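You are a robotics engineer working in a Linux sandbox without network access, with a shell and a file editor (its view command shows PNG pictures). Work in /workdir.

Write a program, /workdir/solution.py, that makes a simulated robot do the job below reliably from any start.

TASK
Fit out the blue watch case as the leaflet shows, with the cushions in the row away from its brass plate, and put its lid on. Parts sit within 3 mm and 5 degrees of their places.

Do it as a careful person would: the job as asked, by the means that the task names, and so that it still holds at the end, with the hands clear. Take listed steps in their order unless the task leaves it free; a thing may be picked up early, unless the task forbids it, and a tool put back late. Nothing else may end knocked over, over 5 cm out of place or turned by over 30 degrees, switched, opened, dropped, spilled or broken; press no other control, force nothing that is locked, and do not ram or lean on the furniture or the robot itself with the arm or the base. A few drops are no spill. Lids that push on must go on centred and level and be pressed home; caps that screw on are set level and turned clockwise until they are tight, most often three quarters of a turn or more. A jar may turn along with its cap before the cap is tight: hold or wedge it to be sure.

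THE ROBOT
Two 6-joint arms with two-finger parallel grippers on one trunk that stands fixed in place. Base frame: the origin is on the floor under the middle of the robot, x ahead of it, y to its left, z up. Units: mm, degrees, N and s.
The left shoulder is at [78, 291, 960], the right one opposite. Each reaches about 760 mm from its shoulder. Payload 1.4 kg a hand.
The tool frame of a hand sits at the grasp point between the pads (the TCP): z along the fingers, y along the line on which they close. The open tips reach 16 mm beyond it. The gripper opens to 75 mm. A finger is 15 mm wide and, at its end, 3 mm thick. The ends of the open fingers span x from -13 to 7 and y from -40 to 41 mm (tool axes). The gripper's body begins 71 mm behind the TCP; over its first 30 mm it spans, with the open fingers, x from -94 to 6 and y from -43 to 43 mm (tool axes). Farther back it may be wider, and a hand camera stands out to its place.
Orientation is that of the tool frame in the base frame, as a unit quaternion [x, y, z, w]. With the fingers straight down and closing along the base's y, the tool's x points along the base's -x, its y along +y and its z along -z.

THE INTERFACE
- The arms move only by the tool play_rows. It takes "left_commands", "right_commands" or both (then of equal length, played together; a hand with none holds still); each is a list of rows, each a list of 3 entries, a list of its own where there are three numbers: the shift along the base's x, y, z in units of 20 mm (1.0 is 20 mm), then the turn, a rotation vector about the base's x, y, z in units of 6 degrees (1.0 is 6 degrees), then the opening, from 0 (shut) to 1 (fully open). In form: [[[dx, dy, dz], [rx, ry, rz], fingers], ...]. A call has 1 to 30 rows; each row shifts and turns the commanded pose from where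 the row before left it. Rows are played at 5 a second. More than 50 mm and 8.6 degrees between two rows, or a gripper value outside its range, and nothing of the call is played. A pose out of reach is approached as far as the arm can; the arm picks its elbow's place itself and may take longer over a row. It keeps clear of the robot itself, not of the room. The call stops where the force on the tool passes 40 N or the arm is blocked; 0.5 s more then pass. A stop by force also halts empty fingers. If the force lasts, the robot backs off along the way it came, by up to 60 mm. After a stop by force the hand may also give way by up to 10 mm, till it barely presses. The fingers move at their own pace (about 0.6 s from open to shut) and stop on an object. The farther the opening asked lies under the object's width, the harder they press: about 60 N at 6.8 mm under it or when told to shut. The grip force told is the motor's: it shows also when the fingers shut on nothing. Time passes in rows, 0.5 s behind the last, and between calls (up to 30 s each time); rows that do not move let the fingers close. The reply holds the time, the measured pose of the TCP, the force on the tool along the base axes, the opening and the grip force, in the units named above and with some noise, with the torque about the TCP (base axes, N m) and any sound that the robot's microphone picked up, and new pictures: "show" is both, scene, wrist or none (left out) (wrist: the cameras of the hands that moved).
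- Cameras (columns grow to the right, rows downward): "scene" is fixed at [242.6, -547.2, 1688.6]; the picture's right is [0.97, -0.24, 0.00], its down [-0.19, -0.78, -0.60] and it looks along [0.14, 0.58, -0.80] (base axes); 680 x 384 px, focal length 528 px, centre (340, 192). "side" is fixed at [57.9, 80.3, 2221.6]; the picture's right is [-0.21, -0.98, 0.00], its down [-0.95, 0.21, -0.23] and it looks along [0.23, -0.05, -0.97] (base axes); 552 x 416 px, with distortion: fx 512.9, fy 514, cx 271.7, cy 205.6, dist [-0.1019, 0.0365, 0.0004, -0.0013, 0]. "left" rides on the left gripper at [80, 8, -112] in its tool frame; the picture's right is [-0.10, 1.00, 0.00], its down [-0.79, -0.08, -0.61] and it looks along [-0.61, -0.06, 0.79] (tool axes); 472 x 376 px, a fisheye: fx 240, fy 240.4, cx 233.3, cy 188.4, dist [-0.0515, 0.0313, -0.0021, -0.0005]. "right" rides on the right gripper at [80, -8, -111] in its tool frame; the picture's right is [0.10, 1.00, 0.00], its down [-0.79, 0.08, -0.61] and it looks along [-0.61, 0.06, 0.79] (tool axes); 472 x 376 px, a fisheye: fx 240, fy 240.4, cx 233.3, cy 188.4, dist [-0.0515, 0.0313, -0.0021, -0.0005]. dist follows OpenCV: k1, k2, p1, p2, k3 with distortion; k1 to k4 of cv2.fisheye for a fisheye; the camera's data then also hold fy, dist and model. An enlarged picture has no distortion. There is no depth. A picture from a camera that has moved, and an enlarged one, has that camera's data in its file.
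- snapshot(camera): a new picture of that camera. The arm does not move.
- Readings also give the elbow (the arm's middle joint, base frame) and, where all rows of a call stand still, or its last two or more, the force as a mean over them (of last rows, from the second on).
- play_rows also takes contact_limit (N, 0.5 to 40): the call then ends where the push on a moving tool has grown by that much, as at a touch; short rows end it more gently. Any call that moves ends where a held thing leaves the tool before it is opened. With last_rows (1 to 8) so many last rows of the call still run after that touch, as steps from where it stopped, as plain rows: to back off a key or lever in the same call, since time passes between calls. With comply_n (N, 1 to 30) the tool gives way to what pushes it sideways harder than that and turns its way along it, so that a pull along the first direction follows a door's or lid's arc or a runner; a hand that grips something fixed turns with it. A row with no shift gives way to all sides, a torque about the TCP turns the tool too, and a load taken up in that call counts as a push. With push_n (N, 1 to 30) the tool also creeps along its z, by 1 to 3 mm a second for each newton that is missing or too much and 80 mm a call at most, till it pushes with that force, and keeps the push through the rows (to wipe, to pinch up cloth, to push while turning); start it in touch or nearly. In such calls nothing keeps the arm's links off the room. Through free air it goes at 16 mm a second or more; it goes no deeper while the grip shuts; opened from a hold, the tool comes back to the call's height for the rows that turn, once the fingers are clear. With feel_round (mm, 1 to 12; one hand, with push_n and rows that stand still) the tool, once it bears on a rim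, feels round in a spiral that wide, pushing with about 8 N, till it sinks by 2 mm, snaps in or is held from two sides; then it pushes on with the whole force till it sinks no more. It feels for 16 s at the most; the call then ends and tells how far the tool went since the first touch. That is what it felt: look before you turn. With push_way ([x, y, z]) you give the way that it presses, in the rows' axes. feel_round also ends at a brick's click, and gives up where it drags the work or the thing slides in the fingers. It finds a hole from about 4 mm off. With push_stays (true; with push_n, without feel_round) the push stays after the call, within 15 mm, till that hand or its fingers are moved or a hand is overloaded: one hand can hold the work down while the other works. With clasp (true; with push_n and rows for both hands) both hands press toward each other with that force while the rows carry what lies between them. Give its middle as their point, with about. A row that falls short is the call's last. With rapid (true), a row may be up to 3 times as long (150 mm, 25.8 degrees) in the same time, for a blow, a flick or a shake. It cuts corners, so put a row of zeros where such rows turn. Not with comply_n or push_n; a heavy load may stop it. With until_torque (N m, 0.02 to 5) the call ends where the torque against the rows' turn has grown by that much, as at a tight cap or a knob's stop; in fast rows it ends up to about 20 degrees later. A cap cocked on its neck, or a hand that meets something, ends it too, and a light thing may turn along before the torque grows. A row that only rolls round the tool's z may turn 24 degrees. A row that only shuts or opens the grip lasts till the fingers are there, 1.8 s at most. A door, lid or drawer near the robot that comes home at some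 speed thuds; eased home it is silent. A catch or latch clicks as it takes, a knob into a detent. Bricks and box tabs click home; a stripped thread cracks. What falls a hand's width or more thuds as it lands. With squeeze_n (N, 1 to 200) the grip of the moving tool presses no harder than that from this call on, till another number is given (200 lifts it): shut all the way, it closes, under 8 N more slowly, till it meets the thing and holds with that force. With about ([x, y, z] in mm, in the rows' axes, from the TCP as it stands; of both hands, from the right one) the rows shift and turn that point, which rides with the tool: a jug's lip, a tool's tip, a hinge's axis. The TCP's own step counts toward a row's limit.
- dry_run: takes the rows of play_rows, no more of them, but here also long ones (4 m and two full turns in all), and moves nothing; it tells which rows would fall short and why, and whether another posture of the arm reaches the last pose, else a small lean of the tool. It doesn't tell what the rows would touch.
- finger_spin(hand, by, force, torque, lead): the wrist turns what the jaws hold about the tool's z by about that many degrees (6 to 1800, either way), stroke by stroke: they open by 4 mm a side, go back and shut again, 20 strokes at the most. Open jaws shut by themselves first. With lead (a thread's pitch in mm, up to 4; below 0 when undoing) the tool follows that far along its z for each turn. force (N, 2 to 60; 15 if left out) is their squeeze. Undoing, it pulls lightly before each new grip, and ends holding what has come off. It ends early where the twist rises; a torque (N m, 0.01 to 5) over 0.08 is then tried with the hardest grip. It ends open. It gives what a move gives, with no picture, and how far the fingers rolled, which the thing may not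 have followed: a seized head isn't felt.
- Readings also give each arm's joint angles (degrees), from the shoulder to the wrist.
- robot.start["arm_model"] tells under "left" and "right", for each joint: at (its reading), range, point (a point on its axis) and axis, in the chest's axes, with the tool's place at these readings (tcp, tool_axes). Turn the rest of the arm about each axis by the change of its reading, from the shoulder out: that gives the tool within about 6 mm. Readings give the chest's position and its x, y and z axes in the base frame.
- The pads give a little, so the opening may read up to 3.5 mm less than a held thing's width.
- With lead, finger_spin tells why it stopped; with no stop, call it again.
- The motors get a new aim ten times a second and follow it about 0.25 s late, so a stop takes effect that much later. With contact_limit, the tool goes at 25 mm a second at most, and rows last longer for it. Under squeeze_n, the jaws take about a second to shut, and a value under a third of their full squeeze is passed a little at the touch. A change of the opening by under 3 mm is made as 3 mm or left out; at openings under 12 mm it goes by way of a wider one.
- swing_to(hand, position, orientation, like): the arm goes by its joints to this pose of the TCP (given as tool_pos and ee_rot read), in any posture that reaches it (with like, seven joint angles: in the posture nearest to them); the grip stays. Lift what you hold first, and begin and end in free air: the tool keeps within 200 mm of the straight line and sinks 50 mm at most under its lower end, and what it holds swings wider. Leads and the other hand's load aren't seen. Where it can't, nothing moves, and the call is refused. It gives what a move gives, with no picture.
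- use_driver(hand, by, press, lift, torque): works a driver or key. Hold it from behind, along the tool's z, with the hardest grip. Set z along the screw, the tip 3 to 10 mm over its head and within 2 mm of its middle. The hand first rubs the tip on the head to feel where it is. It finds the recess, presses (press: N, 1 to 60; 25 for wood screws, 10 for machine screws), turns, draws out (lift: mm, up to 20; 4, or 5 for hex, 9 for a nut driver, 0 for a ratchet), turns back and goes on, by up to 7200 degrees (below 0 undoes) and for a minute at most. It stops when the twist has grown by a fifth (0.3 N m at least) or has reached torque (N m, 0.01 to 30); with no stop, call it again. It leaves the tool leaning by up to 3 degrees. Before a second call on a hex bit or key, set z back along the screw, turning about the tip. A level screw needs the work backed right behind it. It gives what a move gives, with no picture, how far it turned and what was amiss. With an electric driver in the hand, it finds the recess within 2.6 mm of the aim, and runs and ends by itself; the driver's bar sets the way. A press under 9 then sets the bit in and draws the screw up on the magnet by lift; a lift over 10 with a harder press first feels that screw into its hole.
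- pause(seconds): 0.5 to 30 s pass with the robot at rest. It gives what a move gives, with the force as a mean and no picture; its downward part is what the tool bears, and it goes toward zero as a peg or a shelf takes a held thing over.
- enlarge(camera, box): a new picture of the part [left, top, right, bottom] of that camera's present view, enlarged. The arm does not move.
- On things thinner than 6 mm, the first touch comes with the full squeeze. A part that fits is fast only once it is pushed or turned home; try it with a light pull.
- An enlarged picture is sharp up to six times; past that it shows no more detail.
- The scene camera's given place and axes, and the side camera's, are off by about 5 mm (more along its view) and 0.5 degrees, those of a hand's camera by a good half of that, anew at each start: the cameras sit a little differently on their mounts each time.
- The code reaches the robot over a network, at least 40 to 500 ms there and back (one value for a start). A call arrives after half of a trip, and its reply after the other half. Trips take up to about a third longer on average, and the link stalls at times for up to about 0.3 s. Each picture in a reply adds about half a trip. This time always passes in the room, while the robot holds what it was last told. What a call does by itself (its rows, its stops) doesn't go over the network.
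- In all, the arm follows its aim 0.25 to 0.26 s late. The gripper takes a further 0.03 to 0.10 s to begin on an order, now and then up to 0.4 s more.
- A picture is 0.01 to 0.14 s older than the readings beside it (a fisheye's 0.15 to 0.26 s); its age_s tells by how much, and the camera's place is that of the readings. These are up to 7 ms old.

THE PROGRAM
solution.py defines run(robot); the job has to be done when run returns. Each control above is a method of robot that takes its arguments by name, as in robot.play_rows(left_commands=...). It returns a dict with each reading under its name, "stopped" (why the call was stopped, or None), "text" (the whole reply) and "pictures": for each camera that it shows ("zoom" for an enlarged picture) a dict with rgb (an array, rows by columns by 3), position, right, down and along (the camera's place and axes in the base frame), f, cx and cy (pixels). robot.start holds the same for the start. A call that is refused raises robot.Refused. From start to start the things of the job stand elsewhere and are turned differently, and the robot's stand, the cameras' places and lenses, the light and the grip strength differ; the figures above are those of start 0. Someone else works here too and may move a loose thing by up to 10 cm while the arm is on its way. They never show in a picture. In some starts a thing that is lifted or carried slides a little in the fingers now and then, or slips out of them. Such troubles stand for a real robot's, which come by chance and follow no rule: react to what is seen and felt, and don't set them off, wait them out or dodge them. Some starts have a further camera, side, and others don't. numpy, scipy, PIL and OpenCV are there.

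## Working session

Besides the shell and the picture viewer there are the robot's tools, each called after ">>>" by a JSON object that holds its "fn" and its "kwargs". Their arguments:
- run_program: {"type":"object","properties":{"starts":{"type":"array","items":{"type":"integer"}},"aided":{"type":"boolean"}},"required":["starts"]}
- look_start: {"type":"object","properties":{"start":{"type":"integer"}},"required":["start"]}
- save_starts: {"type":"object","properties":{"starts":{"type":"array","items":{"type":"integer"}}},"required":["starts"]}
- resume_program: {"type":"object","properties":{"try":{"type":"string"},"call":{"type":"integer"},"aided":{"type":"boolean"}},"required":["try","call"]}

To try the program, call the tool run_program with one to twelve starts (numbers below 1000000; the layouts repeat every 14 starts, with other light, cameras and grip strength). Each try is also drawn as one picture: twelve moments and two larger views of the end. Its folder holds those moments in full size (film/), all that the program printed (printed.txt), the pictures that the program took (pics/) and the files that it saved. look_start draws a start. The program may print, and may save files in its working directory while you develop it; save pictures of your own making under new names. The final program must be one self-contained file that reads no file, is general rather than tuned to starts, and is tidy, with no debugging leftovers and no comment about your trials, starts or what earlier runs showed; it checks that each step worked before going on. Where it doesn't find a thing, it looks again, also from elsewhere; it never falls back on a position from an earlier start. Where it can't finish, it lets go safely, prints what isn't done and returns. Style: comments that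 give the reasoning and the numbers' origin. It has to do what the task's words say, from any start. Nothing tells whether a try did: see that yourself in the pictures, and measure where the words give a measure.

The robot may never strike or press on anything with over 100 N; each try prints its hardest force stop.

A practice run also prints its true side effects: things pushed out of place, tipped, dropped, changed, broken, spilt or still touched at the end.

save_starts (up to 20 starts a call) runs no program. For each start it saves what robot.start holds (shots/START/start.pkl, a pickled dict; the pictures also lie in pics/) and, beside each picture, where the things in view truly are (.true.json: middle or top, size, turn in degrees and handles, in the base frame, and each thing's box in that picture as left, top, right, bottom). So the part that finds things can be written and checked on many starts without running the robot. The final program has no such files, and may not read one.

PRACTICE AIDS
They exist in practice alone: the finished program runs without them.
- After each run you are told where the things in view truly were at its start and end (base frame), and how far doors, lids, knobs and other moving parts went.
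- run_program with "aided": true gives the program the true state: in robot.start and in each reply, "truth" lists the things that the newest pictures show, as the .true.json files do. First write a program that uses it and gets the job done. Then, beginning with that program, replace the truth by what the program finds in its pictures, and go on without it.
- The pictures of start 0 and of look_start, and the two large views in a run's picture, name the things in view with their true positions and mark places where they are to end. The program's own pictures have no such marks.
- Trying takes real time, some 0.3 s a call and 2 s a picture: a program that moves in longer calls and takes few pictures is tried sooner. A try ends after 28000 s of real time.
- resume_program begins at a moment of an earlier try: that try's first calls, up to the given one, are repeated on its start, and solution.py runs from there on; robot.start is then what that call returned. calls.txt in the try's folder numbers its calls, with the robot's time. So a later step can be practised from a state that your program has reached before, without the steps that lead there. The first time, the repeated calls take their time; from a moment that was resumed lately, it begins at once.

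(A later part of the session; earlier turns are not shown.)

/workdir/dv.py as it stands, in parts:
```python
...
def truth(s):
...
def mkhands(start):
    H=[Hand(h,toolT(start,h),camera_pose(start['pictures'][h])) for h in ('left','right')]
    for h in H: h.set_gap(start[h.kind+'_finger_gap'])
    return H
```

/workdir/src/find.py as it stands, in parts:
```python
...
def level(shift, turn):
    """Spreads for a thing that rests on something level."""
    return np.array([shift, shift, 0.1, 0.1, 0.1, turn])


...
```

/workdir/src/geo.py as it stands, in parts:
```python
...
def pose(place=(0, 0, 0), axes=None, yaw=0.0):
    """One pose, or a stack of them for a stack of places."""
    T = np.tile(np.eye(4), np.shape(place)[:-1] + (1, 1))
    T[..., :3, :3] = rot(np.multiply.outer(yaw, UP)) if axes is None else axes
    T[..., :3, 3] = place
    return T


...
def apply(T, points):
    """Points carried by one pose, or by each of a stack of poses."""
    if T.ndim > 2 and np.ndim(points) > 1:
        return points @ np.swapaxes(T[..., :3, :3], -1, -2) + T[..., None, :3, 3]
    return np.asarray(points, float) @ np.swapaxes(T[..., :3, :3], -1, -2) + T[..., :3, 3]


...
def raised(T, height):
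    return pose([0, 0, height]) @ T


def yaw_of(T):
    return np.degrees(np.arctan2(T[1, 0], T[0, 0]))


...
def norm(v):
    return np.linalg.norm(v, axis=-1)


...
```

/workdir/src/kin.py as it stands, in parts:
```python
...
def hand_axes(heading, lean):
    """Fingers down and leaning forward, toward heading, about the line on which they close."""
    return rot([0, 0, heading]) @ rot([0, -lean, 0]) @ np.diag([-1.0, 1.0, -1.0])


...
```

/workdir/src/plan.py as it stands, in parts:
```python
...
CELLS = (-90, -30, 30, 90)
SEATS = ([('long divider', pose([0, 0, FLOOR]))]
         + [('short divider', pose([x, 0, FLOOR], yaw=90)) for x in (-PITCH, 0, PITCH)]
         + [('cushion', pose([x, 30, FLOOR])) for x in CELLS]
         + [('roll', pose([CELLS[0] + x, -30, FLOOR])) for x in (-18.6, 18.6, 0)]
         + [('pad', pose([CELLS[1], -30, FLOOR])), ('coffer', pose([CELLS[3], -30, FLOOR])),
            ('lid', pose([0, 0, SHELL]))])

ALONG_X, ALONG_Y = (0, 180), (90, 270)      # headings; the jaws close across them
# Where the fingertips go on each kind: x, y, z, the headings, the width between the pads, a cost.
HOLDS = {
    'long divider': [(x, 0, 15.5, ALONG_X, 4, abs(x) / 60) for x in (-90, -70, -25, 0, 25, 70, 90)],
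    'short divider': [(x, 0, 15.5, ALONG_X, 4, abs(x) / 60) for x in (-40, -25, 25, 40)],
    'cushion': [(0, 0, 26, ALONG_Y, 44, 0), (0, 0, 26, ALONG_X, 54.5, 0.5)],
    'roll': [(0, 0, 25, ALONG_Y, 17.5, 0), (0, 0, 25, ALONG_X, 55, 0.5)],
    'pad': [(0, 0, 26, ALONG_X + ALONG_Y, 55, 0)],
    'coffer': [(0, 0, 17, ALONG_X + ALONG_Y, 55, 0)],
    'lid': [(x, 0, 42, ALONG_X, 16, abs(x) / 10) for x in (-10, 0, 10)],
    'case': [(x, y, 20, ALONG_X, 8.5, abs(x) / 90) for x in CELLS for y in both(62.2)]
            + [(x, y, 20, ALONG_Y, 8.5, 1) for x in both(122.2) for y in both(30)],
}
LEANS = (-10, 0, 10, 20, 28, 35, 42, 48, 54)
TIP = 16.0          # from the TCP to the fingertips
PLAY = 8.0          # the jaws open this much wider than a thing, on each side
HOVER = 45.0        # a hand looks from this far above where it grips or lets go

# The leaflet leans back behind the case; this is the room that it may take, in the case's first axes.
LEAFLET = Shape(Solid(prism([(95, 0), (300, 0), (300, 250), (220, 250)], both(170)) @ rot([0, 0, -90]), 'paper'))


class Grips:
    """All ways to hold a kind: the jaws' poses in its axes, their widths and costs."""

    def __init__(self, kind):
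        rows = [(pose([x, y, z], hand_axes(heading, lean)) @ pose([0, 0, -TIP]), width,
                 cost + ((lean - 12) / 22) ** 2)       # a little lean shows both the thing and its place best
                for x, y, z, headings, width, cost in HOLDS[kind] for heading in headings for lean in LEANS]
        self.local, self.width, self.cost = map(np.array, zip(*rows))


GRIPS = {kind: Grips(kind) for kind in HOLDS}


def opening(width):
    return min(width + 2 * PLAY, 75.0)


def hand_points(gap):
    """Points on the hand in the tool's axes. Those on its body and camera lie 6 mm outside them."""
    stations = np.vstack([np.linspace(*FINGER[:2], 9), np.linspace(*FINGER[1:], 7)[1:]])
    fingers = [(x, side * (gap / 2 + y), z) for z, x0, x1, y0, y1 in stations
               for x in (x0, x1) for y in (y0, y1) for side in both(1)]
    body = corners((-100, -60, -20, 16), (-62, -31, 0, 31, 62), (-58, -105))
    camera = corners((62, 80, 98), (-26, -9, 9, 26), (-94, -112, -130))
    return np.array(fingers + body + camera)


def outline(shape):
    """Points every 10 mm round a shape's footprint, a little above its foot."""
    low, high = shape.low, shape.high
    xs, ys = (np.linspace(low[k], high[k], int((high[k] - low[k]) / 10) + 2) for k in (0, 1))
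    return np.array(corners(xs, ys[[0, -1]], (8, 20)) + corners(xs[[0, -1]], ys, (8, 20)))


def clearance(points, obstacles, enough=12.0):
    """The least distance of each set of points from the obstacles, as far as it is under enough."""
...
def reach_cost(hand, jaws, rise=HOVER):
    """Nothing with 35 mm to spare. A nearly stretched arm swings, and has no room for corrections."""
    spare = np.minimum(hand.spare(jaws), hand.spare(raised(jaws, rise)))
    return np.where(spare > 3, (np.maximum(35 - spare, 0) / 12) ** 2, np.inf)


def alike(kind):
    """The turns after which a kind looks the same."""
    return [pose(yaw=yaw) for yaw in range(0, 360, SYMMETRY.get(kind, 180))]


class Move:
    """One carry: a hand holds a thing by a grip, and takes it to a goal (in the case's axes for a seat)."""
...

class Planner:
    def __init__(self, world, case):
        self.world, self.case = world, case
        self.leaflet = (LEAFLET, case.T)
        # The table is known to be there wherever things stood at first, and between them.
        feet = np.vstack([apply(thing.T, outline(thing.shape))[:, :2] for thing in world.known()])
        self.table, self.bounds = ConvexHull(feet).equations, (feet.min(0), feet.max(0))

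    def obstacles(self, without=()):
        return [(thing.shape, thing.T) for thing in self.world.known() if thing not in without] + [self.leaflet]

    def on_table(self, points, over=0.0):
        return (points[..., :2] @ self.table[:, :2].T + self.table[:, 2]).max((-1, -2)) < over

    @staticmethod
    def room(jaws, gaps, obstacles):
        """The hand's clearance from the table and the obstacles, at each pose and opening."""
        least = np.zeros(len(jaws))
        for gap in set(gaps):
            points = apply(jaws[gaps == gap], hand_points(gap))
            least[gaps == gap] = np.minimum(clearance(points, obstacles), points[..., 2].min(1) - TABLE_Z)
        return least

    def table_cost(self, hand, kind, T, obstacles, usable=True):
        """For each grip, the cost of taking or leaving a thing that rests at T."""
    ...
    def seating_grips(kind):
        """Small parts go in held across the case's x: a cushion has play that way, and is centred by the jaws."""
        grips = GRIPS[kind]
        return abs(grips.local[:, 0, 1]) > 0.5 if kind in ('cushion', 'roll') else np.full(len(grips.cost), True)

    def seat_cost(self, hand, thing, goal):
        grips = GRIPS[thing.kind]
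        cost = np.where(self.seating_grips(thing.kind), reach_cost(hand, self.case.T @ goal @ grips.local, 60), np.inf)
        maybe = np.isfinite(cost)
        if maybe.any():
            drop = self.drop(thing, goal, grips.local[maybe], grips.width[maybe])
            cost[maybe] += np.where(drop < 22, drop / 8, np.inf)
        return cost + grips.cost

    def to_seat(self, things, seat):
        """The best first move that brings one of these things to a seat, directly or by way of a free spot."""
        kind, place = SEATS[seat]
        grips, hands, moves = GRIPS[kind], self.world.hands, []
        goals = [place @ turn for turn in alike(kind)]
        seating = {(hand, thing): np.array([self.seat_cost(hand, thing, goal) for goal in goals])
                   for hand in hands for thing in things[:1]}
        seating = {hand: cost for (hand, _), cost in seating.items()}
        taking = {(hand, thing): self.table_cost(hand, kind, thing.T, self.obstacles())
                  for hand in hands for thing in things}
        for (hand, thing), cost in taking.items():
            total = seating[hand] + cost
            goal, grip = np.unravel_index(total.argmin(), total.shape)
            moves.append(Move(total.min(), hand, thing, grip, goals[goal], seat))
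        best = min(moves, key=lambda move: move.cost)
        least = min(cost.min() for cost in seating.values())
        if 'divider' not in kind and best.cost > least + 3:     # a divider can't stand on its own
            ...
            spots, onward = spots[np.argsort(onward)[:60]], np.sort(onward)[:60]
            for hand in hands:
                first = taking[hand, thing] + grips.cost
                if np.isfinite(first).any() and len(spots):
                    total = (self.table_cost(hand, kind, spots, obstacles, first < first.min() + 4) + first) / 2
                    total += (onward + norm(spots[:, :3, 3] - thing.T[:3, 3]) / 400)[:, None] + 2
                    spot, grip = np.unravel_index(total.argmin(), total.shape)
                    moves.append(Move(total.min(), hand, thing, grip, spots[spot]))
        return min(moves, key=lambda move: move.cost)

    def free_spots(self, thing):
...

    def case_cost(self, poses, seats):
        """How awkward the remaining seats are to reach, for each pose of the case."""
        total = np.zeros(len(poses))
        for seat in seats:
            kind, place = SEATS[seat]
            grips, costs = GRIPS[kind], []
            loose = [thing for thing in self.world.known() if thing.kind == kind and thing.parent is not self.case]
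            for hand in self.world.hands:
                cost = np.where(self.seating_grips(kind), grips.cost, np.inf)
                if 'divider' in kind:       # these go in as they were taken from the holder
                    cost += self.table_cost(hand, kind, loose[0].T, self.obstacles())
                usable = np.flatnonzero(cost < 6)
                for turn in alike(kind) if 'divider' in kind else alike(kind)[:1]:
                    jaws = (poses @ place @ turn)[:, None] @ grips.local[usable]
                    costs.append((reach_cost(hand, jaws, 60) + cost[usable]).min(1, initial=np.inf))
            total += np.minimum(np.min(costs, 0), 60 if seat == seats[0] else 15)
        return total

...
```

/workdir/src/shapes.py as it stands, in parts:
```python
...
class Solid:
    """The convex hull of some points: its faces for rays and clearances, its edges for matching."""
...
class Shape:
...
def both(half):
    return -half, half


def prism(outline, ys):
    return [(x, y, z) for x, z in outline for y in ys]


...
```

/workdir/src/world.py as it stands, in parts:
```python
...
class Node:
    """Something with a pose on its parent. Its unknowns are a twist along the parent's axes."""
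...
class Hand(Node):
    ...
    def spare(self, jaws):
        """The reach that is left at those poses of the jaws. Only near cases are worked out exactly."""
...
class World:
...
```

```bash
cd /workdir; cat dv.py t12.py t14.py base0.py ut.py solution.py
```

```text
import sys; sys.path.insert(0,'/workdir/src')
import pickle, json, glob, time
from plan import *
from ut import mont
np.set_printoptions(precision=2, suppress=True, linewidth=200)
def draw(W,pic,matched=None,scale=2,r=None):
    im=cv2.resize(pic.rgb[...,::-1].astype(np.uint8),None,fx=scale,fy=scale,interpolation=cv2.INTER_CUBIC)
    B=W.bodies(pic.hand); L=Lines(pic,B,matched or B[:-1])
    if len(L.uv):
        L.scan(3); pl,w=L.nearest(np.zeros(len(L.uv)),1.5)
        for uv,p,ww in zip(L.uv,pl,w):
            c=(0,255,0) if ww>0.25 and abs(p)<0.6 else (0,255,255) if ww>0.25 and abs(p)<1.2 else (0,0,255)
            cv2.circle(im,tuple(np.rint(((uv+.5)*scale-.5)*16).astype(int)),int(16*r if r else 7*scale),c,-1,cv2.LINE_AA,4)
    return im
def toolT(l,h): return pose(l[h+'_tool_pos'],Rotation.from_quat(l[h+'_ee_rot']).as_matrix())
KIND={'watch case':'case','long divider':'long divider','short divider':'short divider','watch cushion':'cushion','ring roll':'roll','cufflink pad':'pad','stud coffer':'coffer','case lid':'lid','divider holder':'holder'}
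def truth(s):
    seen={}
    for k in (s%14,s%14+14):
      for f in glob.glob(f'/workdir/shots/{k}/pics/*.true.json'):
        for t in json.load(open(f))['things']:
            if t['name'] in KIND and not any(n==t['name'] and norm(np.array(c)-t['centre'])<5 for n,c in seen): seen[(t['name'],tuple(t['centre']))]=t
    out=[(KIND[t['name']],pose(t['centre'][:2]+[t['foot_top_z'][0]],yaw=t['yaw'])) for k,t in sorted(seen.items())]
    if not any(k=='holder' for k,_ in out):
        T=[T for k,T in out if k=='long divider'][0]; out.append(('holder',T@pose([0,-48,-8])))
    return out
def mkhands(start):
    H=[Hand(h,toolT(start,h),camera_pose(start['pictures'][h])) for h in ('left','right')]
    for h in H: h.set_gap(start[h.kind+'_finger_gap'])
    return H
from dv import *
import find as F
F.DEBUG=len(sys.argv)>2
def mkworld(H):
    holder=Node('holder'); things=[Node('case'),Node('lid'),holder]+[Node(k) for k in ['long divider']+['short divider']*3+['coffer']+['roll']*3+['cushion']*4+['pad']]
    W=World(H,things)
    for n,y in zip(things[3:7],HOLDER_SLOTS):
        n.parent=holder; n.local=pose([0,y,HOLDER_FOOT]); W.loosen(n,[1,.3,.2,1,.1,.2])
    return W
for s in eval(sys.argv[1]):
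    L=pickle.load(open(glob.glob(f'runs/*_start{s}/log.pkl')[0],'rb')); H=mkhands(L[0]); tr=truth(s); W=mkworld(H); t0=time.time()
    for l in L:
        if l['tag']!='s': continue
        h=H[l['h']=='right']; d=l['pictures'][h.kind]; W.moved(h,camera_pose(d)@inv(h.mount)); pic=Picture(d,h)
        if W.known(): W.fit(pic,W.known())
        W.fit(pic,h.fingers); C=Colours(pic); got=[]; failed=set()
        for n in W.things:
            if n.local is None and n.kind not in failed:
                if find(W,C,n):
                    got.append(n.kind)
                    if len(sys.argv)>3: print("  *",h.kind,n.kind,twist_to(h.read,h.T),np.sqrt(np.diag(h.effect@W.cover[h.slot,h.slot]@h.effect.T)))
                else: failed.add(n.kind)
        if F.DEBUG: print('  ',h.kind,got)
    err=[]
    for n in W.things:
        if n not in W.known(): err.append(n.kind+' MISSING'); continue
        e=min((twist_to(T,n.T) for k,T in tr if k==n.kind),key=lambda e:norm(e[:2])); y=wrap(e[5],SYMMETRY.get(n.kind,180))
        if norm(e[:2])>12 or abs(y)>5: err.append(f'{n.kind} off {e[:2]} {y:.0f}')
    print(s,round(time.time()-t0,1),err)
from dv import *
def lean(m): return round(np.degrees(np.arccos(-m.local[2,2])))
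for s in eval(sys.argv[1]):
    st=pickle.load(open(f'shots/{s}/start.pkl','rb')); H=mkhands(st); tr=truth(s); W=World(H,[Node(k) for k,_ in tr]); t0=time.time()
    for n,(k,T) in zip(W.things,tr): W.set(n,T,None,level(1,1))
    case=[n for n in W.things if n.kind=='case'][0]; P=Planner(W,case); seat=0; out=[]; shifts=0
    for it in range(40):
        if seat==len(SEATS): break
        things=[n for n in W.things if n.kind==SEATS[seat][0] and n.parent is not case]
        m=P.to_seat(things,seat)
        if (it==0 or P.case_cost(case.T[None],[seat])[0]>4) and shifts<4:
            c=P.shift_case(list(range(seat,len(SEATS))))
            if c.cost<-2:
                out.append(f'CASE {c.hand.kind[0]}{lean(c)} {twist_to(case.T,c.goal)[[0,1,5]].round()} {c.cost:.0f}'); W.set(case,c.goal,None,level(1,1)); shifts+=1; continue
        if not np.isfinite(m.cost): out.append('FAIL '+SEATS[seat][0]); seat+=1; continue
        if m.seat is None: W.set(m.thing,m.goal,None,level(1,1)); out.append(f'({m.hand.kind[0]}{lean(m)}:{m.cost:.0f})')
        else:
            d=P.drop(m.thing,m.goal,m.local[None],np.array([m.width]))[0]
            W.set(m.thing,case.T@m.goal,case,level(1,1)); out.append(f'{m.thing.kind[:2]}-{m.hand.kind[0]}{lean(m)}:{m.cost:.0f}/{d:.0f}'); seat+=1
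    print(s,round(time.time()-t0),' '.join(out),flush=True)
import numpy as np, cv2, pickle, time
from scipy.spatial.transform import Rotation as Rot
LOG=[]
def Rz(a): return Rot.from_euler('z',a,degrees=True).as_matrix()
DOWN=np.diag([-1.,1,-1])
class A:
    def __init__(s,robot,h):
        s.r=robot; s.h=h; s.last=robot.start; s.p,s.R=s.pose(); s.g=1.0
    def pose(s):
        return np.array(s.last[s.h+'_tool_pos'],float), Rot.from_quat(s.last[s.h+'_ee_rot']).as_matrix()
    def go(s,p=None,R=None,g=None,step=30,hold=0,tag='',rstep=8,**kw):
        p=s.p if p is None else np.array(p,float); R=s.R if R is None else R
        if g is not None: s.g=g
        d=p-s.p; w=Rot.from_matrix(R@s.R.T).as_rotvec(degrees=True)
        n=int(max(1,np.ceil(np.linalg.norm(d)/step),np.ceil(np.linalg.norm(w)/rstep)))
        rows=[[list(map(float,d/n/20)),list(map(float,w/n/6)),float(s.g)]]*n+[[[0,0,0],[0,0,0],float(s.g)]]*hold
        t0=time.time()
        for i in range(0,len(rows),30):
            s.last=s.r.play_rows(**{s.h+'_commands':rows[i:i+30]},**kw)
        s.p,s.R=p,R
        LOG.append(dict(tag=tag,h=s.h,cp=p,cR=R,wall=time.time()-t0,**s.last))
        return s.last
    def snap(s,tag='',cam=None):
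        t0=time.time(); r=s.r.snapshot(camera=cam or s.h); LOG.append(dict(tag=tag,h=s.h,wall=time.time()-t0,**r)); return r
    def zoom(s,box,tag='',cam=None):
        t0=time.time(); r=s.r.enlarge(camera=cam or s.h,box=box); LOG.append(dict(tag=tag,h=s.h,wall=time.time()-t0,**r)); return r
def save(): pickle.dump(LOG,open('log.pkl','wb'))
def Ry(a): return Rot.from_euler('y',a,degrees=True).as_matrix()
def Rx(a): return Rot.from_euler('x',a,degrees=True).as_matrix()
def ori(yaw,tilt): return Rz(yaw)@Ry(-tilt)@DOWN
def proj(p,X):
    d=np.atleast_2d(X)-p['position']; x,y,z=d@p['right'],d@p['down'],d@p['along']
    if p.get('model')=='fisheye':
        r=np.hypot(x,y)+1e-9; t=np.arctan2(r,z); k=p['dist']; t2=t*t
        s=t*(1+t2*(k[0]+t2*(k[1]+t2*(k[2]+t2*k[3]))))/r
        return np.c_[p['cx']+p['f']*x*s,p['cy']+p['fy']*y*s]
    return np.c_[p['cx']+p['f']*x/z,p['cy']+p['f']*y/z]
def zoomat(a,pic,X,w,tag,cam=None):
    u,v=proj(pic,X)[0]; H,W=pic['rgb'].shape[:2]; h=w*H/W
    try: a.zoom([int(max(0,u-w)),int(max(0,v-h)),int(min(W,u+w)),int(min(H,v+h))],tag,cam)
    except a.r.Refused as e: print(e)
import numpy as np, cv2
def mont(ims, cols):
    h=max(i.shape[0] for i in ims); w=max(i.shape[1] for i in ims)
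    rows=(len(ims)+cols-1)//cols
    M=np.zeros((rows*h,cols*w,3),np.uint8)
    for k,i in enumerate(ims):
        if i.ndim==2: i=cv2.cvtColor(i,cv2.COLOR_GRAY2BGR)
        M[(k//cols)*h:(k//cols)*h+i.shape[0],(k%cols)*w:(k%cols)*w+i.shape[1]]=i
    return M
if __name__=='__main__':
    import sys
    out,cols,scale=sys.argv[1],int(sys.argv[2]),float(sys.argv[3])
    ims=[]
    for f in sys.argv[4:]:
        im=cv2.resize(cv2.imread(f),None,fx=scale,fy=scale,interpolation=cv2.INTER_CUBIC if scale>1 else cv2.INTER_AREA)
        cv2.putText(im,f.split('/')[-1][:-4],(3,14),0,0.5,(0,255,255),1)
        ims.append(im)
    cv2.imwrite(out,mont(ims,cols))
import numpy as np, cv2, pickle, time
from scipy.spatial.transform import Rotation as Rot
LOG=[]
def Rz(a): return Rot.from_euler('z',a,degrees=True).as_matrix()
DOWN=np.diag([-1.,1,-1])
class A:
    def __init__(s,robot,h):
        s.r=robot; s.h=h; s.last=robot.start; s.p,s.R=s.pose(); s.g=1.0
    def pose(s):
        return np.array(s.last[s.h+'_tool_pos'],float), Rot.from_quat(s.last[s.h+'_ee_rot']).as_matrix()
    def go(s,p=None,R=None,g=None,step=30,hold=0,tag='',rstep=8,**kw):
        p=s.p if p is None else np.array(p,float); R=s.R if R is None else R
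        if g is not None: s.g=g
        d=p-s.p; w=Rot.from_matrix(R@s.R.T).as_rotvec(degrees=True)
        n=int(max(1,np.ceil(np.linalg.norm(d)/step),np.ceil(np.linalg.norm(w)/rstep)))
        rows=[[list(map(float,d/n/20)),list(map(float,w/n/6)),float(s.g)]]*n+[[[0,0,0],[0,0,0],float(s.g)]]*hold
        t0=time.time()
        for i in range(0,len(rows),30):
            s.last=s.r.play_rows(**{s.h+'_commands':rows[i:i+30]},**kw)
        s.p,s.R=p,R
        LOG.append(dict(tag=tag,h=s.h,cp=p,cR=R,wall=time.time()-t0,**s.last))
        return s.last
    def snap(s,tag='',cam=None):
        t0=time.time(); r=s.r.snapshot(camera=cam or s.h); LOG.append(dict(tag=tag,h=s.h,wall=time.time()-t0,**r)); return r
    def zoom(s,box,tag='',cam=None):
        t0=time.time(); r=s.r.enlarge(camera=cam or s.h,box=box); LOG.append(dict(tag=tag,h=s.h,wall=time.time()-t0,**r)); return r
def save(): pickle.dump(LOG,open('log.pkl','wb'))
def Ry(a): return Rot.from_euler('y',a,degrees=True).as_matrix()
def Rx(a): return Rot.from_euler('x',a,degrees=True).as_matrix()
def ori(yaw,tilt): return Rz(yaw)@Ry(-tilt)@DOWN
def proj(p,X):
    d=np.atleast_2d(X)-p['position']; x,y,z=d@p['right'],d@p['down'],d@p['along']
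    if p.get('model')=='fisheye':
        r=np.hypot(x,y)+1e-9; t=np.arctan2(r,z); k=p['dist']; t2=t*t
        s=t*(1+t2*(k[0]+t2*(k[1]+t2*(k[2]+t2*k[3]))))/r
        return np.c_[p['cx']+p['f']*x*s,p['cy']+p['fy']*y*s]
    return np.c_[p['cx']+p['f']*x/z,p['cy']+p['f']*y/z]
def zoomat(a,pic,X,w,tag,cam=None):
    u,v=proj(pic,X)[0]; H,W=pic['rgb'].shape[:2]; h=w*H/W
    try: a.zoom([int(max(0,u-w)),int(max(0,v-h)),int(min(W,u+w)),int(min(H,v+h))],tag,cam)
    except a.r.Refused as e: print(e)
def both(robot,L,R,pl,ol,pr,orr,hold=2):
    n=1; D=[]
    for a,p,o in ((L,pl,ol),(R,pr,orr)):
        d=np.array(p,float)-a.p; w=Rot.from_matrix(o@a.R.T).as_rotvec(degrees=True); D.append((d,w))
        n=int(max(n,np.ceil(np.linalg.norm(d)/30),np.ceil(np.linalg.norm(w)/6))); a.p,a.R=np.array(p,float),o
    rows=[[[list(map(float,d/n/20)),list(map(float,w/n/6)),1.0]]*n+[[[0,0,0],[0,0,0],1.0]]*hold for d,w in D]
    r=robot.play_rows(left_commands=rows[0],right_commands=rows[1]); LOG.append(dict(tag='mv',**r))
    for k in range(3): LOG.append(dict(tag='pause',**robot.pause(seconds=0.5)))
def run(robot):
    L=A(robot,'left'); R=A(robot,'right'); t0=time.time()
    LOG.append(dict(tag='start',**robot.start))
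    both(robot,L,R,[340,260,970],ori(0,0),[340,-160,970],ori(0,0))
    L.snap('s'); R.snap('s')
    both(robot,L,R,[490,260,1020],ori(0,20),[490,-160,1020],ori(0,20))
    L.snap('s'); R.snap('s')
    LOG.append(dict(tag='wall',t0=t0,t1=time.time()))
    save()
```

View /workdir/start0/pics/000_scene.png

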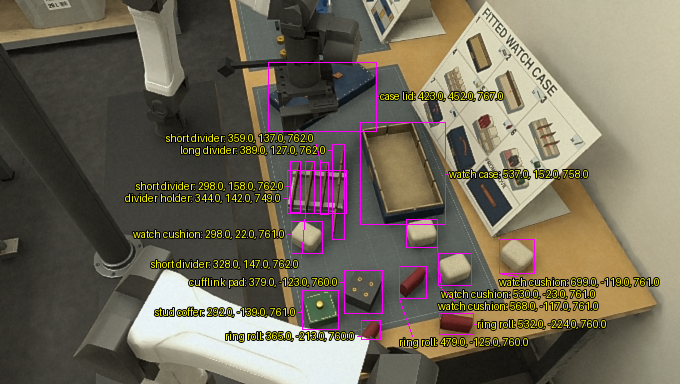

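```bash
cd /workdir; ls runs; ls runs/008_start4 runs/008_start4/pics | head -60; ls v | head -80
```

```text
002_start4
003_start4
004_start0
004_start11
004_start5
004_start9
005_start4
006_start4
008_start4
009_start101
009_start103
009_start105
009_start107
009_start109
009_start111
runs/008_start4:
calls.txt
film
film.png
log.pkl
pics
printed.txt
solution.py

runs/008_start4/pics:
000_left.json
000_left.png
000_right.json
000_right.png
000_scene.json
000_scene.png
000_side.json
000_side.png
002_left.json
002_left.png
004_left.json
004_left.png
005_zoom.json
005_zoom.png
007_zoom.json
007_zoom.png
009_left.json
009_left.png
012_left.json
012_left.png
014_left.json
014_left.png
017_left.json
017_left.png
018_zoom.json
018_zoom.png
019_zoom.json
019_zoom.png
021_left.json
021_left.png
022_zoom.json
022_zoom.png
023_zoom.json
023_zoom.png
024_zoom.json
024_zoom.png
027_left.json
027_left.png
028_zoom.json
028_zoom.png
030_left.json
030_left.png
033_left.json
033_left.png
034_zoom.json
034_zoom.png
036_left.json
036_left.png
039_left.json
039_left.png
a.png
b.png
m1.png
m2.png
o2.txt
```

```bash
cd /workdir; python3 -c "
from dv import *
for s in range(14):
    print(s, ' | '.join(f'{k[:5]} {T[0,3]:.0f},{T[1,3]:.0f},{yaw_of(T):.0f}' for k,T in truth(s) if k!='short divider' and k!='long divider'))
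"
```

```text
0 lid 423,452,-151 | pad 379,-123,-129 | holde 344,142,-108 | roll 365,-213,131 | roll 479,-125,-59 | roll 532,-224,67 | coffe 292,-139,-87 | case 537,152,-92 | cushi 298,22,45 | cushi 530,-23,-89 | cushi 568,-117,-81 | cushi 699,-119,28
1 lid 535,413,86 | pad 602,-174,0 | holde 358,95,-91 | roll 410,-141,-6 | roll 411,-256,12 | roll 665,-83,-83 | coffe 351,-103,-103 | case 555,133,-96 | cushi 348,-244,7 | cushi 523,-169,166 | cushi 531,-88,-9 | cushi 724,-149,-91
2 lid 541,407,-4 | pad 344,-58,-177 | holde 399,154,-91 | roll 451,-129,175 | roll 569,-198,-94 | roll 640,-245,-19 | coffe 333,-246,16 | case 545,114,-89 | cushi 479,-243,-119 | cushi 492,-57,99 | cushi 628,-76,-93 | cushi 720,-190,-82
3 lid 470,421,-8 | pad 345,275,-30 | holde 369,139,-97 | roll 577,-36,-129 | roll 579,-209,-114 | roll 604,-140,112 | coffe 403,-50,72 | case 564,156,-101 | cushi 361,-175,18 | cushi 449,-136,130 | cushi 681,-65,-58 | cushi 705,-177,-159
4 lid 450,498,151 | pad 431,17,-13 | holde 319,228,-96 | roll 295,68,-151 | roll 565,13,92 | roll 578,-59,-11 | coffe 432,-73,-74 | case 521,208,-101 | cushi 308,-23,1 | cushi 472,-166,14 | cushi 580,-147,-15 | cushi 702,-46,158
5 lid 541,408,29 | pad 413,-40,-153 | holde 435,113,-96 | roll 410,-247,-41 | roll 535,-138,-13 | roll 651,-269,-65 | coffe 491,-230,148 | case 593,111,-90 | cushi 463,-127,-143 | cushi 546,-63,-9 | cushi 673,-191,176 | cushi 675,-96,152
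6 lid 461,379,-13 | pad 338,-240,177 | holde 388,110,-90 | roll 344,-165,-100 | roll 401,-19,-5 | roll 455,-226,-94 | coffe 428,-108,5 | case 547,129,-84 | cushi 519,-119,-51 | cushi 607,-227,-78 | cushi 610,-63,179 | cushi 629,-135,71
7 lid 470,307,-54 | pad 461,-180,69 | roll 357,-277,-32 | roll 367,-168,-177 | roll 567,-252,-101 | coffe 373,-360,157 | case 590,19,-86 | cushi 489,-362,34 | cushi 650,-271,-4 | cushi 653,-195,-107 | cushi 729,-311,102 | holde 400,-27,-67
8 lid 531,355,131 | pad 385,-288,64 | roll 390,-89,46 | roll 483,-158,-4 | roll 720,-192,58 | coffe 408,-202,-92 | case 609,54,-80 | cushi 473,-309,87 | cushi 550,-177,27 | cushi 556,-326,-91 | cushi 711,-294,75 | holde 409,60,-92
9 lid 485,311,21 | pad 336,-96,18 | holde 376,67,-103 | roll 375,-182,-78 | roll 564,-346,-30 | roll 664,-342,129 | coffe 370,-247,-14 | case 569,21,-94 | cushi 370,-341,172 | cushi 479,-155,-82 | cushi 568,-253,-85 | cushi 621,-164,144
10 lid 435,377,-10 | pad 348,229,121 | holde 388,110,-90 | roll 332,-67,116 | roll 420,-135,-68 | roll 431,-60,-144 | coffe 501,-148,-176 | case 569,110,-91 | cushi 372,-252,74 | cushi 553,-68,-75 | cushi 606,-261,53 | cushi 625,-147,129
11 lid 792,222,-41 | pad 426,65,-96 | roll 335,-161,156 | roll 349,34,-157 | roll 407,-84,-72 | coffe 299,-95,135 | case 669,-6,-124 | cushi 476,-343,124 | cushi 482,-156,-98 | cushi 582,-173,-128 | cushi 675,-351,-26 | holde 555,153,-131
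12 lid 465,338,-100 | pad 377,-149,-16 | holde 412,61,-90 | roll 399,-71,-109 | roll 461,-314,-6 | roll 496,-206,99 | coffe 394,-274,129 | case 610,57,-88 | cushi 522,-262,-1 | cushi 582,-151,51 | cushi 682,-293,-133 | cushi 686,-176,-4
13 lid 518,357,-45 | pad 482,-141,3 | holde 417,66,-80 | roll 316,-239,53 | roll 345,281,160 | roll 374,-50,-62 | coffe 395,-157,-38 | case 586,71,-93 | cushi 401,-289,8 | cushi 532,-318,71 | cushi 608,-218,80 | cushi 675,-142,-83
```

```bash
cd /workdir; python3 ut.py v/m1.png 3 1 runs/008_start4/pics/0{04,09,12,17,21,27,30,33,39}_left.png
```

```text
(no output)
```

View /workdir/v/m1.png

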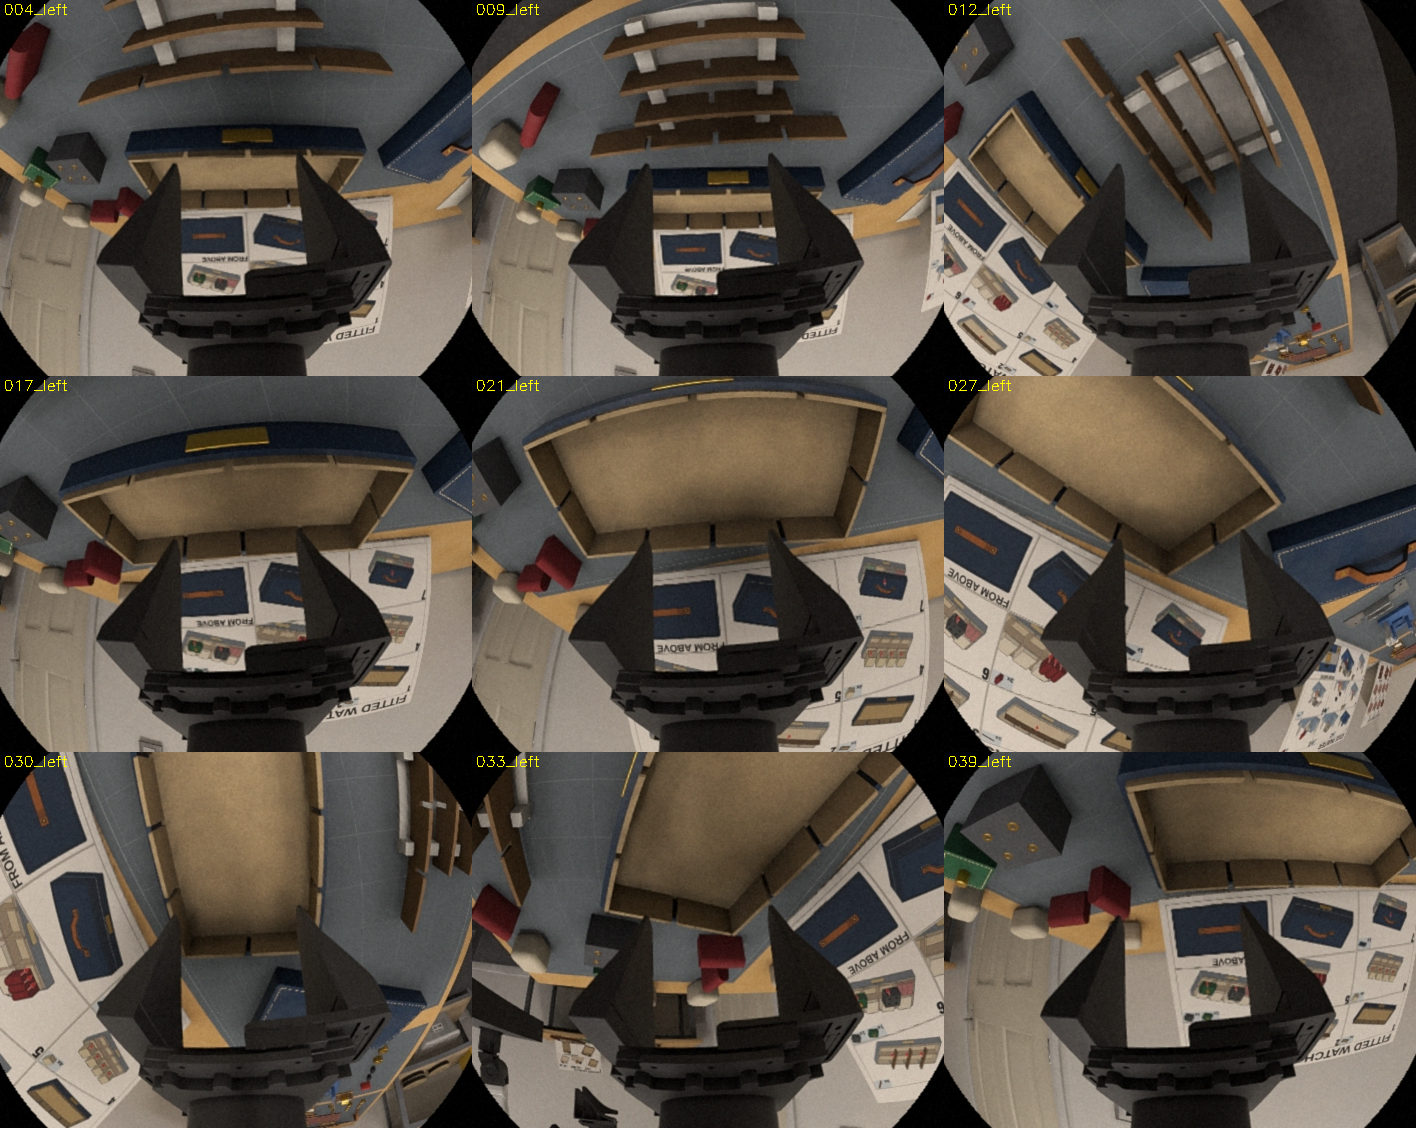

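```bash
cd /workdir; cat runs/008_start4/pics/017_left.json; python3 - <<'E'
import re
p=open('src/plan.py').read()
old=p[p.index("ALONG_X, ALONG_Y ="):p.index("def hand_points(gap):")]
new='''ALONG_X, ALONG_Y = (0, 180), (90, 270)      # headings; the jaws close across them
ASKEW_X, ASKEW_Y = (-22, 22, 158, 202), (68, 112, 248, 292)     # the closing jaws turn the thing square
ROUGH = 3           # a hold of this cost only serves to fetch a thing from the end of the arm's reach
# Where the fingertips go on each kind: x, y, z, the headings, the width between the pads, a cost.
HOLDS = {
    'long divider': [(x, 0, 15.5, ALONG_X, 4, abs(x) / 60) for x in (-90, -72, -45, -15, 15, 45, 72, 90)],
    'short divider': [(x, 0, 15.5, ALONG_X, 4, abs(x) / 60) for x in (-40, -25, 25, 40)],
    'cushion': [(0, 0, 26, ALONG_Y, 44, 0), (0, 0, 26, ALONG_X, 54.5, 0.5),
                (0, 0, 26, ASKEW_Y, 54, ROUGH), (0, 0, 26, ASKEW_X, 60, ROUGH)],
    'roll': [(0, 0, 25, ALONG_Y, 17.5, 0), (0, 0, 25, ALONG_X, 55, 0.5), (0, 0, 25, ASKEW_Y, 25, ROUGH)],
    'pad': [(0, 0, 26, ALONG_X + ALONG_Y, 55, 0)],
    'coffer': [(0, 0, 17, ALONG_X + ALONG_Y, 55, 0)],
    'lid': [(x, 0, 42, ALONG_X, 16, abs(x) / 10) for x in (-10, 0, 10)]
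           + [(x, 0, 40, ALONG_X + ASKEW_X, 22, ROUGH) for x in both(22)],
    'case': [(x, y, 20, ALONG_X, 8.5, abs(x) / 90) for x in CELLS for y in both(62.2)]
            + [(x, y, 20, ALONG_Y, 8.5, 1) for x in both(122.2) for y in both(30)],
}
LEANS = (-10, 0, 10, 20, 28, 35, 42, 48, 54, 60, 66)
TIP = 16.0          # from the TCP to the fingertips
PLAY = 8.0          # the jaws open this much wider than a thing, on each side
HOVER = 45.0        # a hand looks from this far above where it grips or lets go

# The leaflet leans back behind the case; this is the room that it may take, with y away from the robot.
LEAFLET = Shape(Solid(prism([(95, 0), (300, 0), (300, 250), (220, 250)], both(170)) @ rot([0, 0, -90]), 'paper'))


class Grips:
    """All ways to hold a kind: the jaws' poses in its axes, their widths and costs."""

    def __init__(self, kind):
        rows = [(pose([x, y, z], hand_axes(heading, lean)) @ pose([0, 0, -TIP]), width, cost < ROUGH,
                 cost + ((lean - 12) / 22) ** 2)       # a little lean shows both the thing and its place best
                for x, y, z, headings, width, cost in HOLDS[kind] for heading in headings for lean in LEANS]
        self.local, self.width, self.seating, self.cost = map(np.array, zip(*rows))
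        if kind in ('cushion', 'roll'):     # they have play along the case's x, so the jaws must centre them that way
            self.seating &= abs(self.local[:, 0, 1]) > 0.5


GRIPS = {kind: Grips(kind) for kind in HOLDS}


def opening(width):
    return min(width + 2 * PLAY, 75.0)


'''
p=p.replace(old,new)
old=p[p.index("    @staticmethod\n    def seating_grips"):p.index("    def seat_cost")]
p=p.replace(old,'')
p=p.replace("self.seating_grips(thing.kind)","grips.seating").replace("self.seating_grips(kind)","grips.seating")
p=p.replace('''        seating = {(hand, thing): np.array([self.seat_cost(hand, thing, goal) for goal in goals])
                   for hand in hands for thing in things[:1]}
        seating = {hand: cost for (hand, _), cost in seating.items()}
''','''        seating = {hand: np.array([self.seat_cost(hand, things[0], goal) for goal in goals]) for hand in hands}
''')
p=p.replace("        self.leaflet = (LEAFLET, case.T)\n","        self.leaflet = (LEAFLET, case.T @ pose(yaw=0 if case.T[0, 1] > 0 else 180))\n")
open('src/plan.py','w').write(p)
E
python3 t14.py "[1,2,3,4,8,11]"
```

```text
{"position": [395.3, 241.3, 883.2], "right": [0.2704, 0.9617, 0.0455], "down": [0.3505, -0.1424, 0.9257], "along": [0.8967, -0.2343, -0.3756], "f": 240.0, "cx": 233.3, "cy": 188.4, "fy": 240.4, "dist": [-0.0515, 0.0313, -0.0021, -0.0005], "model": "fisheye", "age_s": 0.185}1 11 CASE l10 [-57.  10.   3.] -12 lo-l10:0/0 sh-l10:0/0 sh-l10:0/0 sh-l20:1/0 (r10:3) cu-l10:0/0 (r10:2) cu-l10:0/0 (r20:2) cu-l20:0/0 FAIL cushion ro-l35:2/10 (r10:3) ro-l10:1/5 (r48:6) ro-l10:2/16 (r28:4) pa-l10:1/6 co-l10:2/15 li-l10:0/0
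2 8 lo-l28:1/0 sh-l20:1/0 sh-l28:1/0 sh-l28:1/0 cu-l35:1/0 (r10:3) cu-l28:1/0 cu-r54:4/2 (r54:7) cu-l35:1/0 (r10:3) ro-l10:1/7 (r20:3) ro-l10:1/5 (r35:6) ro-l10:2/16 pa-l10:1/6 co-r28:3/17 li-l35:2/0
3 10 CASE l10 [-52.   4.   5.] -14 lo-l10:0/0 sh-l10:1/0 sh-l20:1/0 sh-l20:1/0 cu-l28:1/0 (r10:2) cu-l20:0/0 (r54:6) cu-l20:0/0 FAIL cushion ro-l35:3/10 (r20:3) ro-l10:1/5 (r28:5) ro-l10:2/16 pa-l10:1/6 co-l10:2/15 li-l10:0/0
4 8 lo-l10:0/0 sh-l20:1/0 sh-l20:1/0 sh-l20:1/0 cu-l20:0/0 cu-l42:2/0 (r28:3) cu-l20:0/0 (r54:9) cu-l20:0/0 ro-l10:1/7 ro-l35:2/7 (r35:5) ro-l10:2/16 pa-l10:1/6 co-l20:2/16 li-l10:0/0
8 9 CASE l28 [-52.  16.  -8.] -13 lo-l35:2/0 sh-l28:1/0 sh-l20:1/0 sh-l28:1/0 (r10:3) cu-l28:1/0 (r20:3) cu-l28:1/0 cu-r48:3/1 cu-r35:2/0 ro-l20:1/8 (r10:3) ro-l20:1/6 (r54:10) ro-l10:2/16 (r10:3) pa-l20:1/7 co-r28:3/17 li-l48:3/0
11 9 CASE r28 [-52.  16.  -8.] -58 lo-r35:2/0 CASE r20 [-28. -18.  -6.] -7 CASE r28 [-10.  -9.   1.] -4 sh-l35:3/0 sh-l42:2/0 sh-l28:1/0 (r10:7) cu-l54:4/4 (r10:5) cu-l48:3/1 (r28:4) cu-l42:2/0 (r42:4) cu-r28:1/0 ro-l42:3/10 ro-l42:3/8 ro-l42:4/19 pa-l35:2/9 co-r0:2/14 FAIL lid
```

```bash
cd /workdir; cat > t15.py <<'E'
from dv import *
for s,kind in [(1,'cushion'),(3,'cushion'),(2,'cushion'),(11,'lid')]:
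    st=pickle.load(open(f'shots/{s}/start.pkl','rb')); H=mkhands(st); tr=truth(s); W=World(H,[Node(k) for k,_ in tr])
    for n,(k,T) in zip(W.things,tr): W.set(n,T,None,level(1,1))
    case=[n for n in W.things if n.kind=='case'][0]; P=Planner(W,case)
    th=max([n for n in W.things if n.kind==kind],key=lambda n:n.T[0,3]); G=GRIPS[kind]; h=H[kind!='lid']
    jaws=th.T@G.local; sp=np.minimum(h.spare(jaws),h.spare(raised(jaws,HOVER)))
    gaps=np.array([opening(w) for w in G.width])
    room=P.room(jaws,gaps,[(th.shape,th.T)]); room2=P.room(jaws,gaps,[P.leaflet]); room3=P.room(jaws,gaps,P.obstacles()[:-1])
    print(s,th.T[:2,3],yaw_of(th.T))
    for i in np.argsort(-sp)[:8]: print('   lean',round(np.degrees(np.arccos(-G.local[i,2,2]))),'w',G.width[i],'spare',round(sp[i]),round(h.spare(jaws)[i]),'room',room[i].round(),room2[i].round(),room3[i].round())
E
python3 t15.py
```

```text
1 [ 724. -149.] -91.0
   lean 66 w 54.0 spare 67 67 room -19.0 -19.0 -19.0
   lean 66 w 44.0 spare 63 63 room -19.0 -19.0 -19.0
   lean 60 w 54.0 spare 52 52 room -4.0 -4.0 -12.0
   lean 60 w 44.0 spare 49 49 room -4.0 -4.0 -12.0
   lean 54 w 54.0 spare 33 35 room 8.0 11.0 -13.0
   lean 66 w 54.0 spare 30 30 room -19.0 -19.0 -19.0
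   lean 54 w 44.0 spare 30 32 room 8.0 11.0 -13.0
   lean 60 w 54.0 spare 17 17 room -4.0 -4.0 -4.0
3 [ 705. -177.] -159.0
   lean 66 w 54.5 spare 90 90 room -19.0 -19.0 -19.0
   lean 66 w 60.0 spare 89 89 room -19.0 -19.0 -19.0
   lean 60 w 54.5 spare 76 76 room -4.0 -4.0 -6.0
   lean 60 w 60.0 spare 75 75 room -4.0 -4.0 -5.0
   lean 66 w 60.0 spare 61 61 room -19.0 -19.0 -19.0
   lean 54 w 54.5 spare 57 58 room 8.0 11.0 -6.0
   lean 54 w 60.0 spare 56 57 room 7.0 11.0 -5.0
   lean 60 w 60.0 spare 48 48 room -4.0 -4.0 -4.0
2 [ 720. -190.] -82.0
   lean 66 w 44.0 spare 80 80 room -19.0 -19.0 -19.0
   lean 66 w 54.0 spare 68 68 room -19.0 -19.0 -19.0
   lean 60 w 44.0 spare 66 66 room -4.0 -4.0 -8.0
   lean 66 w 54.0 spare 64 64 room -19.0 -19.0 -19.0
   lean 60 w 54.0 spare 54 54 room -4.0 -4.0 -4.0
   lean 60 w 54.0 spare 50 50 room -4.0 -4.0 -4.0
   lean 54 w 44.0 spare 47 49 room 8.0 11.0 -8.0
   lean 54 w 54.0 spare 35 37 room 8.0 11.0 6.0
11 [792. 222.] -40.99999999999999
   lean 66 w 22 spare 27 27 room -5.0 -5.0 -5.0
   lean 60 w 22 spare 11 12 room 5.0 10.0 5.0
   lean 66 w 22 spare -6 -6 room -5.0 -5.0 -5.0
   lean 66 w 22 spare -7 -7 room -12.0 -5.0 -12.0
   lean 54 w 22 spare -8 -6 room 5.0 12.0 5.0
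   lean 66 w 16 spare -14 -14 room -3.0 -3.0 -3.0
   lean 60 w 22 spare -21 -19 room 6.0 10.0 6.0
   lean 66 w 16 spare -21 -21 room -3.0 -3.0 -3.0
```

```bash
cd /workdir; python3 - <<'E'
p=open('src/plan.py').read()
old=p[p.index("    def seat_cost"):p.index("    def case_cost")]
new='''    def seat_costs(self, thing, seat):
        """The seat's poses that look alike, and for each hand the cost of each of them with each grip."""
        grips = GRIPS[thing.kind]
        goals = np.array([SEATS[seat][1] @ turn for turn in alike(thing.kind)])
        costs = {}
        for hand in self.world.hands:
            costs[hand] = np.where(grips.seating, reach_cost(hand, (self.case.T @ goals)[:, None] @ grips.local, 60), np.inf)
            for goal, cost in zip(goals, costs[hand]):
                maybe = np.isfinite(cost)
                if maybe.any():
                    drop = self.drop(thing, goal, grips.local[maybe], grips.width[maybe])
                    cost[maybe] += np.where(drop < 22, drop / 8, np.inf) + grips.cost[maybe]
        return goals, costs

    def take_costs(self, thing, without=()):
        obstacles = self.obstacles(without)
        return {hand: self.table_cost(hand, thing.kind, thing.T, obstacles) for hand in self.world.hands}

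    def to_seat(self, things, seat):
        """The best first move that brings one of these things to a seat, directly or by way of a free spot."""
        goals, seating = self.seat_costs(things[0], seat)
        taking = {thing: self.take_costs(thing) for thing in things}
        moves = []
        for thing in things:
            for hand, cost in taking[thing].items():
                total = seating[hand] + cost
                goal, grip = np.unravel_index(total.argmin(), total.shape)
                moves.append(Move(total.min(), hand, thing, grip, goals[goal], seat))
        least = min(cost.min() for cost in seating.values())
        if 'divider' not in things[0].kind and cheapest(moves).cost > least + 3:    # a divider can't stand on its own
            grips = GRIPS[things[0].kind]
            moves += self.to_spot(min(things, key=lambda thing: np.min([*taking[thing].values()] + grips.cost)), seat)
        return cheapest(moves)

    def to_spot(self, thing, seat):
        """For each hand, the best move of a thing to a free spot from which it is easy to seat."""
        seating = {hand: cost.min(0) for hand, cost in self.seat_costs(thing, seat)[1].items()}
        least = np.min([*seating.values()])
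        spots, obstacles = self.free_spots(thing), self.obstacles([thing])
        onward = np.min([self.table_cost(hand, thing.kind, spots, obstacles, cost < least + 3) + cost
                         for hand, cost in seating.items()], (0, 2))
        moves = []
        for hand, first in self.take_costs(thing).items():
            first = first + GRIPS[thing.kind].cost
            total = (self.table_cost(hand, thing.kind, spots, obstacles, first < first.min() + 4) + first) / 2
            # Where no spot will do at once, one that is nearer to the robot is a step forward.
            total += (np.minimum(onward, 15 + spots[:, 0, 3] / 20) + norm(spots[:, :3, 3] - thing.T[:3, 3]) / 400)[:, None] + 2
            if total.size:
                spot, grip = np.unravel_index(total.argmin(), total.shape)
                moves.append(Move(total.min(), hand, thing, grip, spots[spot]))
        return moves

    def make_room(self, thing, others):
        """A move that takes away the nearest of the other parts that keeps the hands from a thing."""
        for other in sorted(others, key=lambda other: norm(other.T[:2, 3] - thing.T[:2, 3])):
            if np.isfinite([*self.take_costs(thing, [other]).values()]).any():
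                return self.to_spot(other, [kind for kind, _ in SEATS].index(other.kind))
        return []

    def free_spots(self, thing):
        """Level poses on the table, anywhere and close by, with 15 mm of room round the thing."""
        rng = self.world.rng
        places = np.vstack([rng.uniform(*self.bounds, (3000, 2)), rng.normal(thing.T[:2, 3], 60, (1000, 2))])
        yaws = np.r_[rng.uniform(0, 360, 3000), rng.normal(yaw_of(thing.T), 30, 1000)]
        spots = rng.permutation(pose(np.c_[places, np.full(4000, TABLE_Z)], yaw=yaws))
        spots = spots[self.on_table(apply(spots, 0.6 * thing.shape.points))]
        return spots[clearance(apply(spots, outline(thing.shape)), self.obstacles([thing]), 20) >= 15][:400]

'''
p=p.replace(old,new)
p=p.replace('''class Planner:''','''def cheapest(moves):
    return min(moves, key=lambda move: move.cost)


class Planner:''')
p=p.replace("        return min(moves, key=lambda move: move.cost)\n","        return cheapest(moves)\n") if False else p
i=p.rindex("return min(moves, key=lambda move: move.cost)"); p=p[:i]+"return cheapest(moves)\n"
open('src/plan.py','w').write(p)
t=open('t14.py').read()
t=t.replace("        if not np.isfinite(m.cost): out.append('FAIL","        if not np.isfinite(m.cost):\n            mm=P.make_room(things[0],[n for n in W.things if n.kind in('cushion','roll','pad','coffer') and n.parent is None and n is not things[0]])\n            if mm: m=cheapest(mm); out.append('room')\n        if not np.isfinite(m.cost): out.append('FAIL")
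open('t14.py','w').write(t)
E
python3 t14.py "[1,3,11]"
```

```text
1 17 CASE l10 [-57.  10.   3.] -12 lo-l10:0/0 sh-l10:0/0 sh-l10:0/0 sh-l20:1/0 (r10:3) cu-l10:0/0 (r10:2) cu-l20:0/0 (r20:2) cu-l20:0/0 room (r28:3) cu-r54:4/4 ro-l35:2/10 (r10:3) ro-l10:1/5 (r42:6) ro-l10:2/16 pa-l10:1/6 co-l10:2/15 li-l10:0/0
3 12 CASE l10 [-52.   4.   5.] -14 lo-l10:0/0 sh-l10:1/0 sh-l20:1/0 sh-l20:1/0 cu-l28:1/0 (r10:2) cu-l20:0/0 (r54:6) cu-l20:0/0 FAIL cushion ro-l35:3/10 (r20:3) ro-l10:1/5 (r28:5) ro-l10:2/16 pa-l10:1/6 co-l10:2/15 li-l10:0/0
11 12 CASE r28 [-52.  16.  -8.] -58 lo-r35:2/0 CASE r20 [-28. -18.  -6.] -7 CASE r28 [-10.  -9.   1.] -4 sh-l35:3/0 sh-l42:2/0 sh-l28:1/0 (r10:7) cu-l54:4/4 (r10:5) cu-l48:3/1 (r28:4) cu-l42:2/0 (r42:4) cu-r28:1/0 ro-l42:3/10 ro-l42:3/8 ro-l42:4/19 pa-l35:2/9 co-r0:2/14 (l60:11) li-r35:1/0
```

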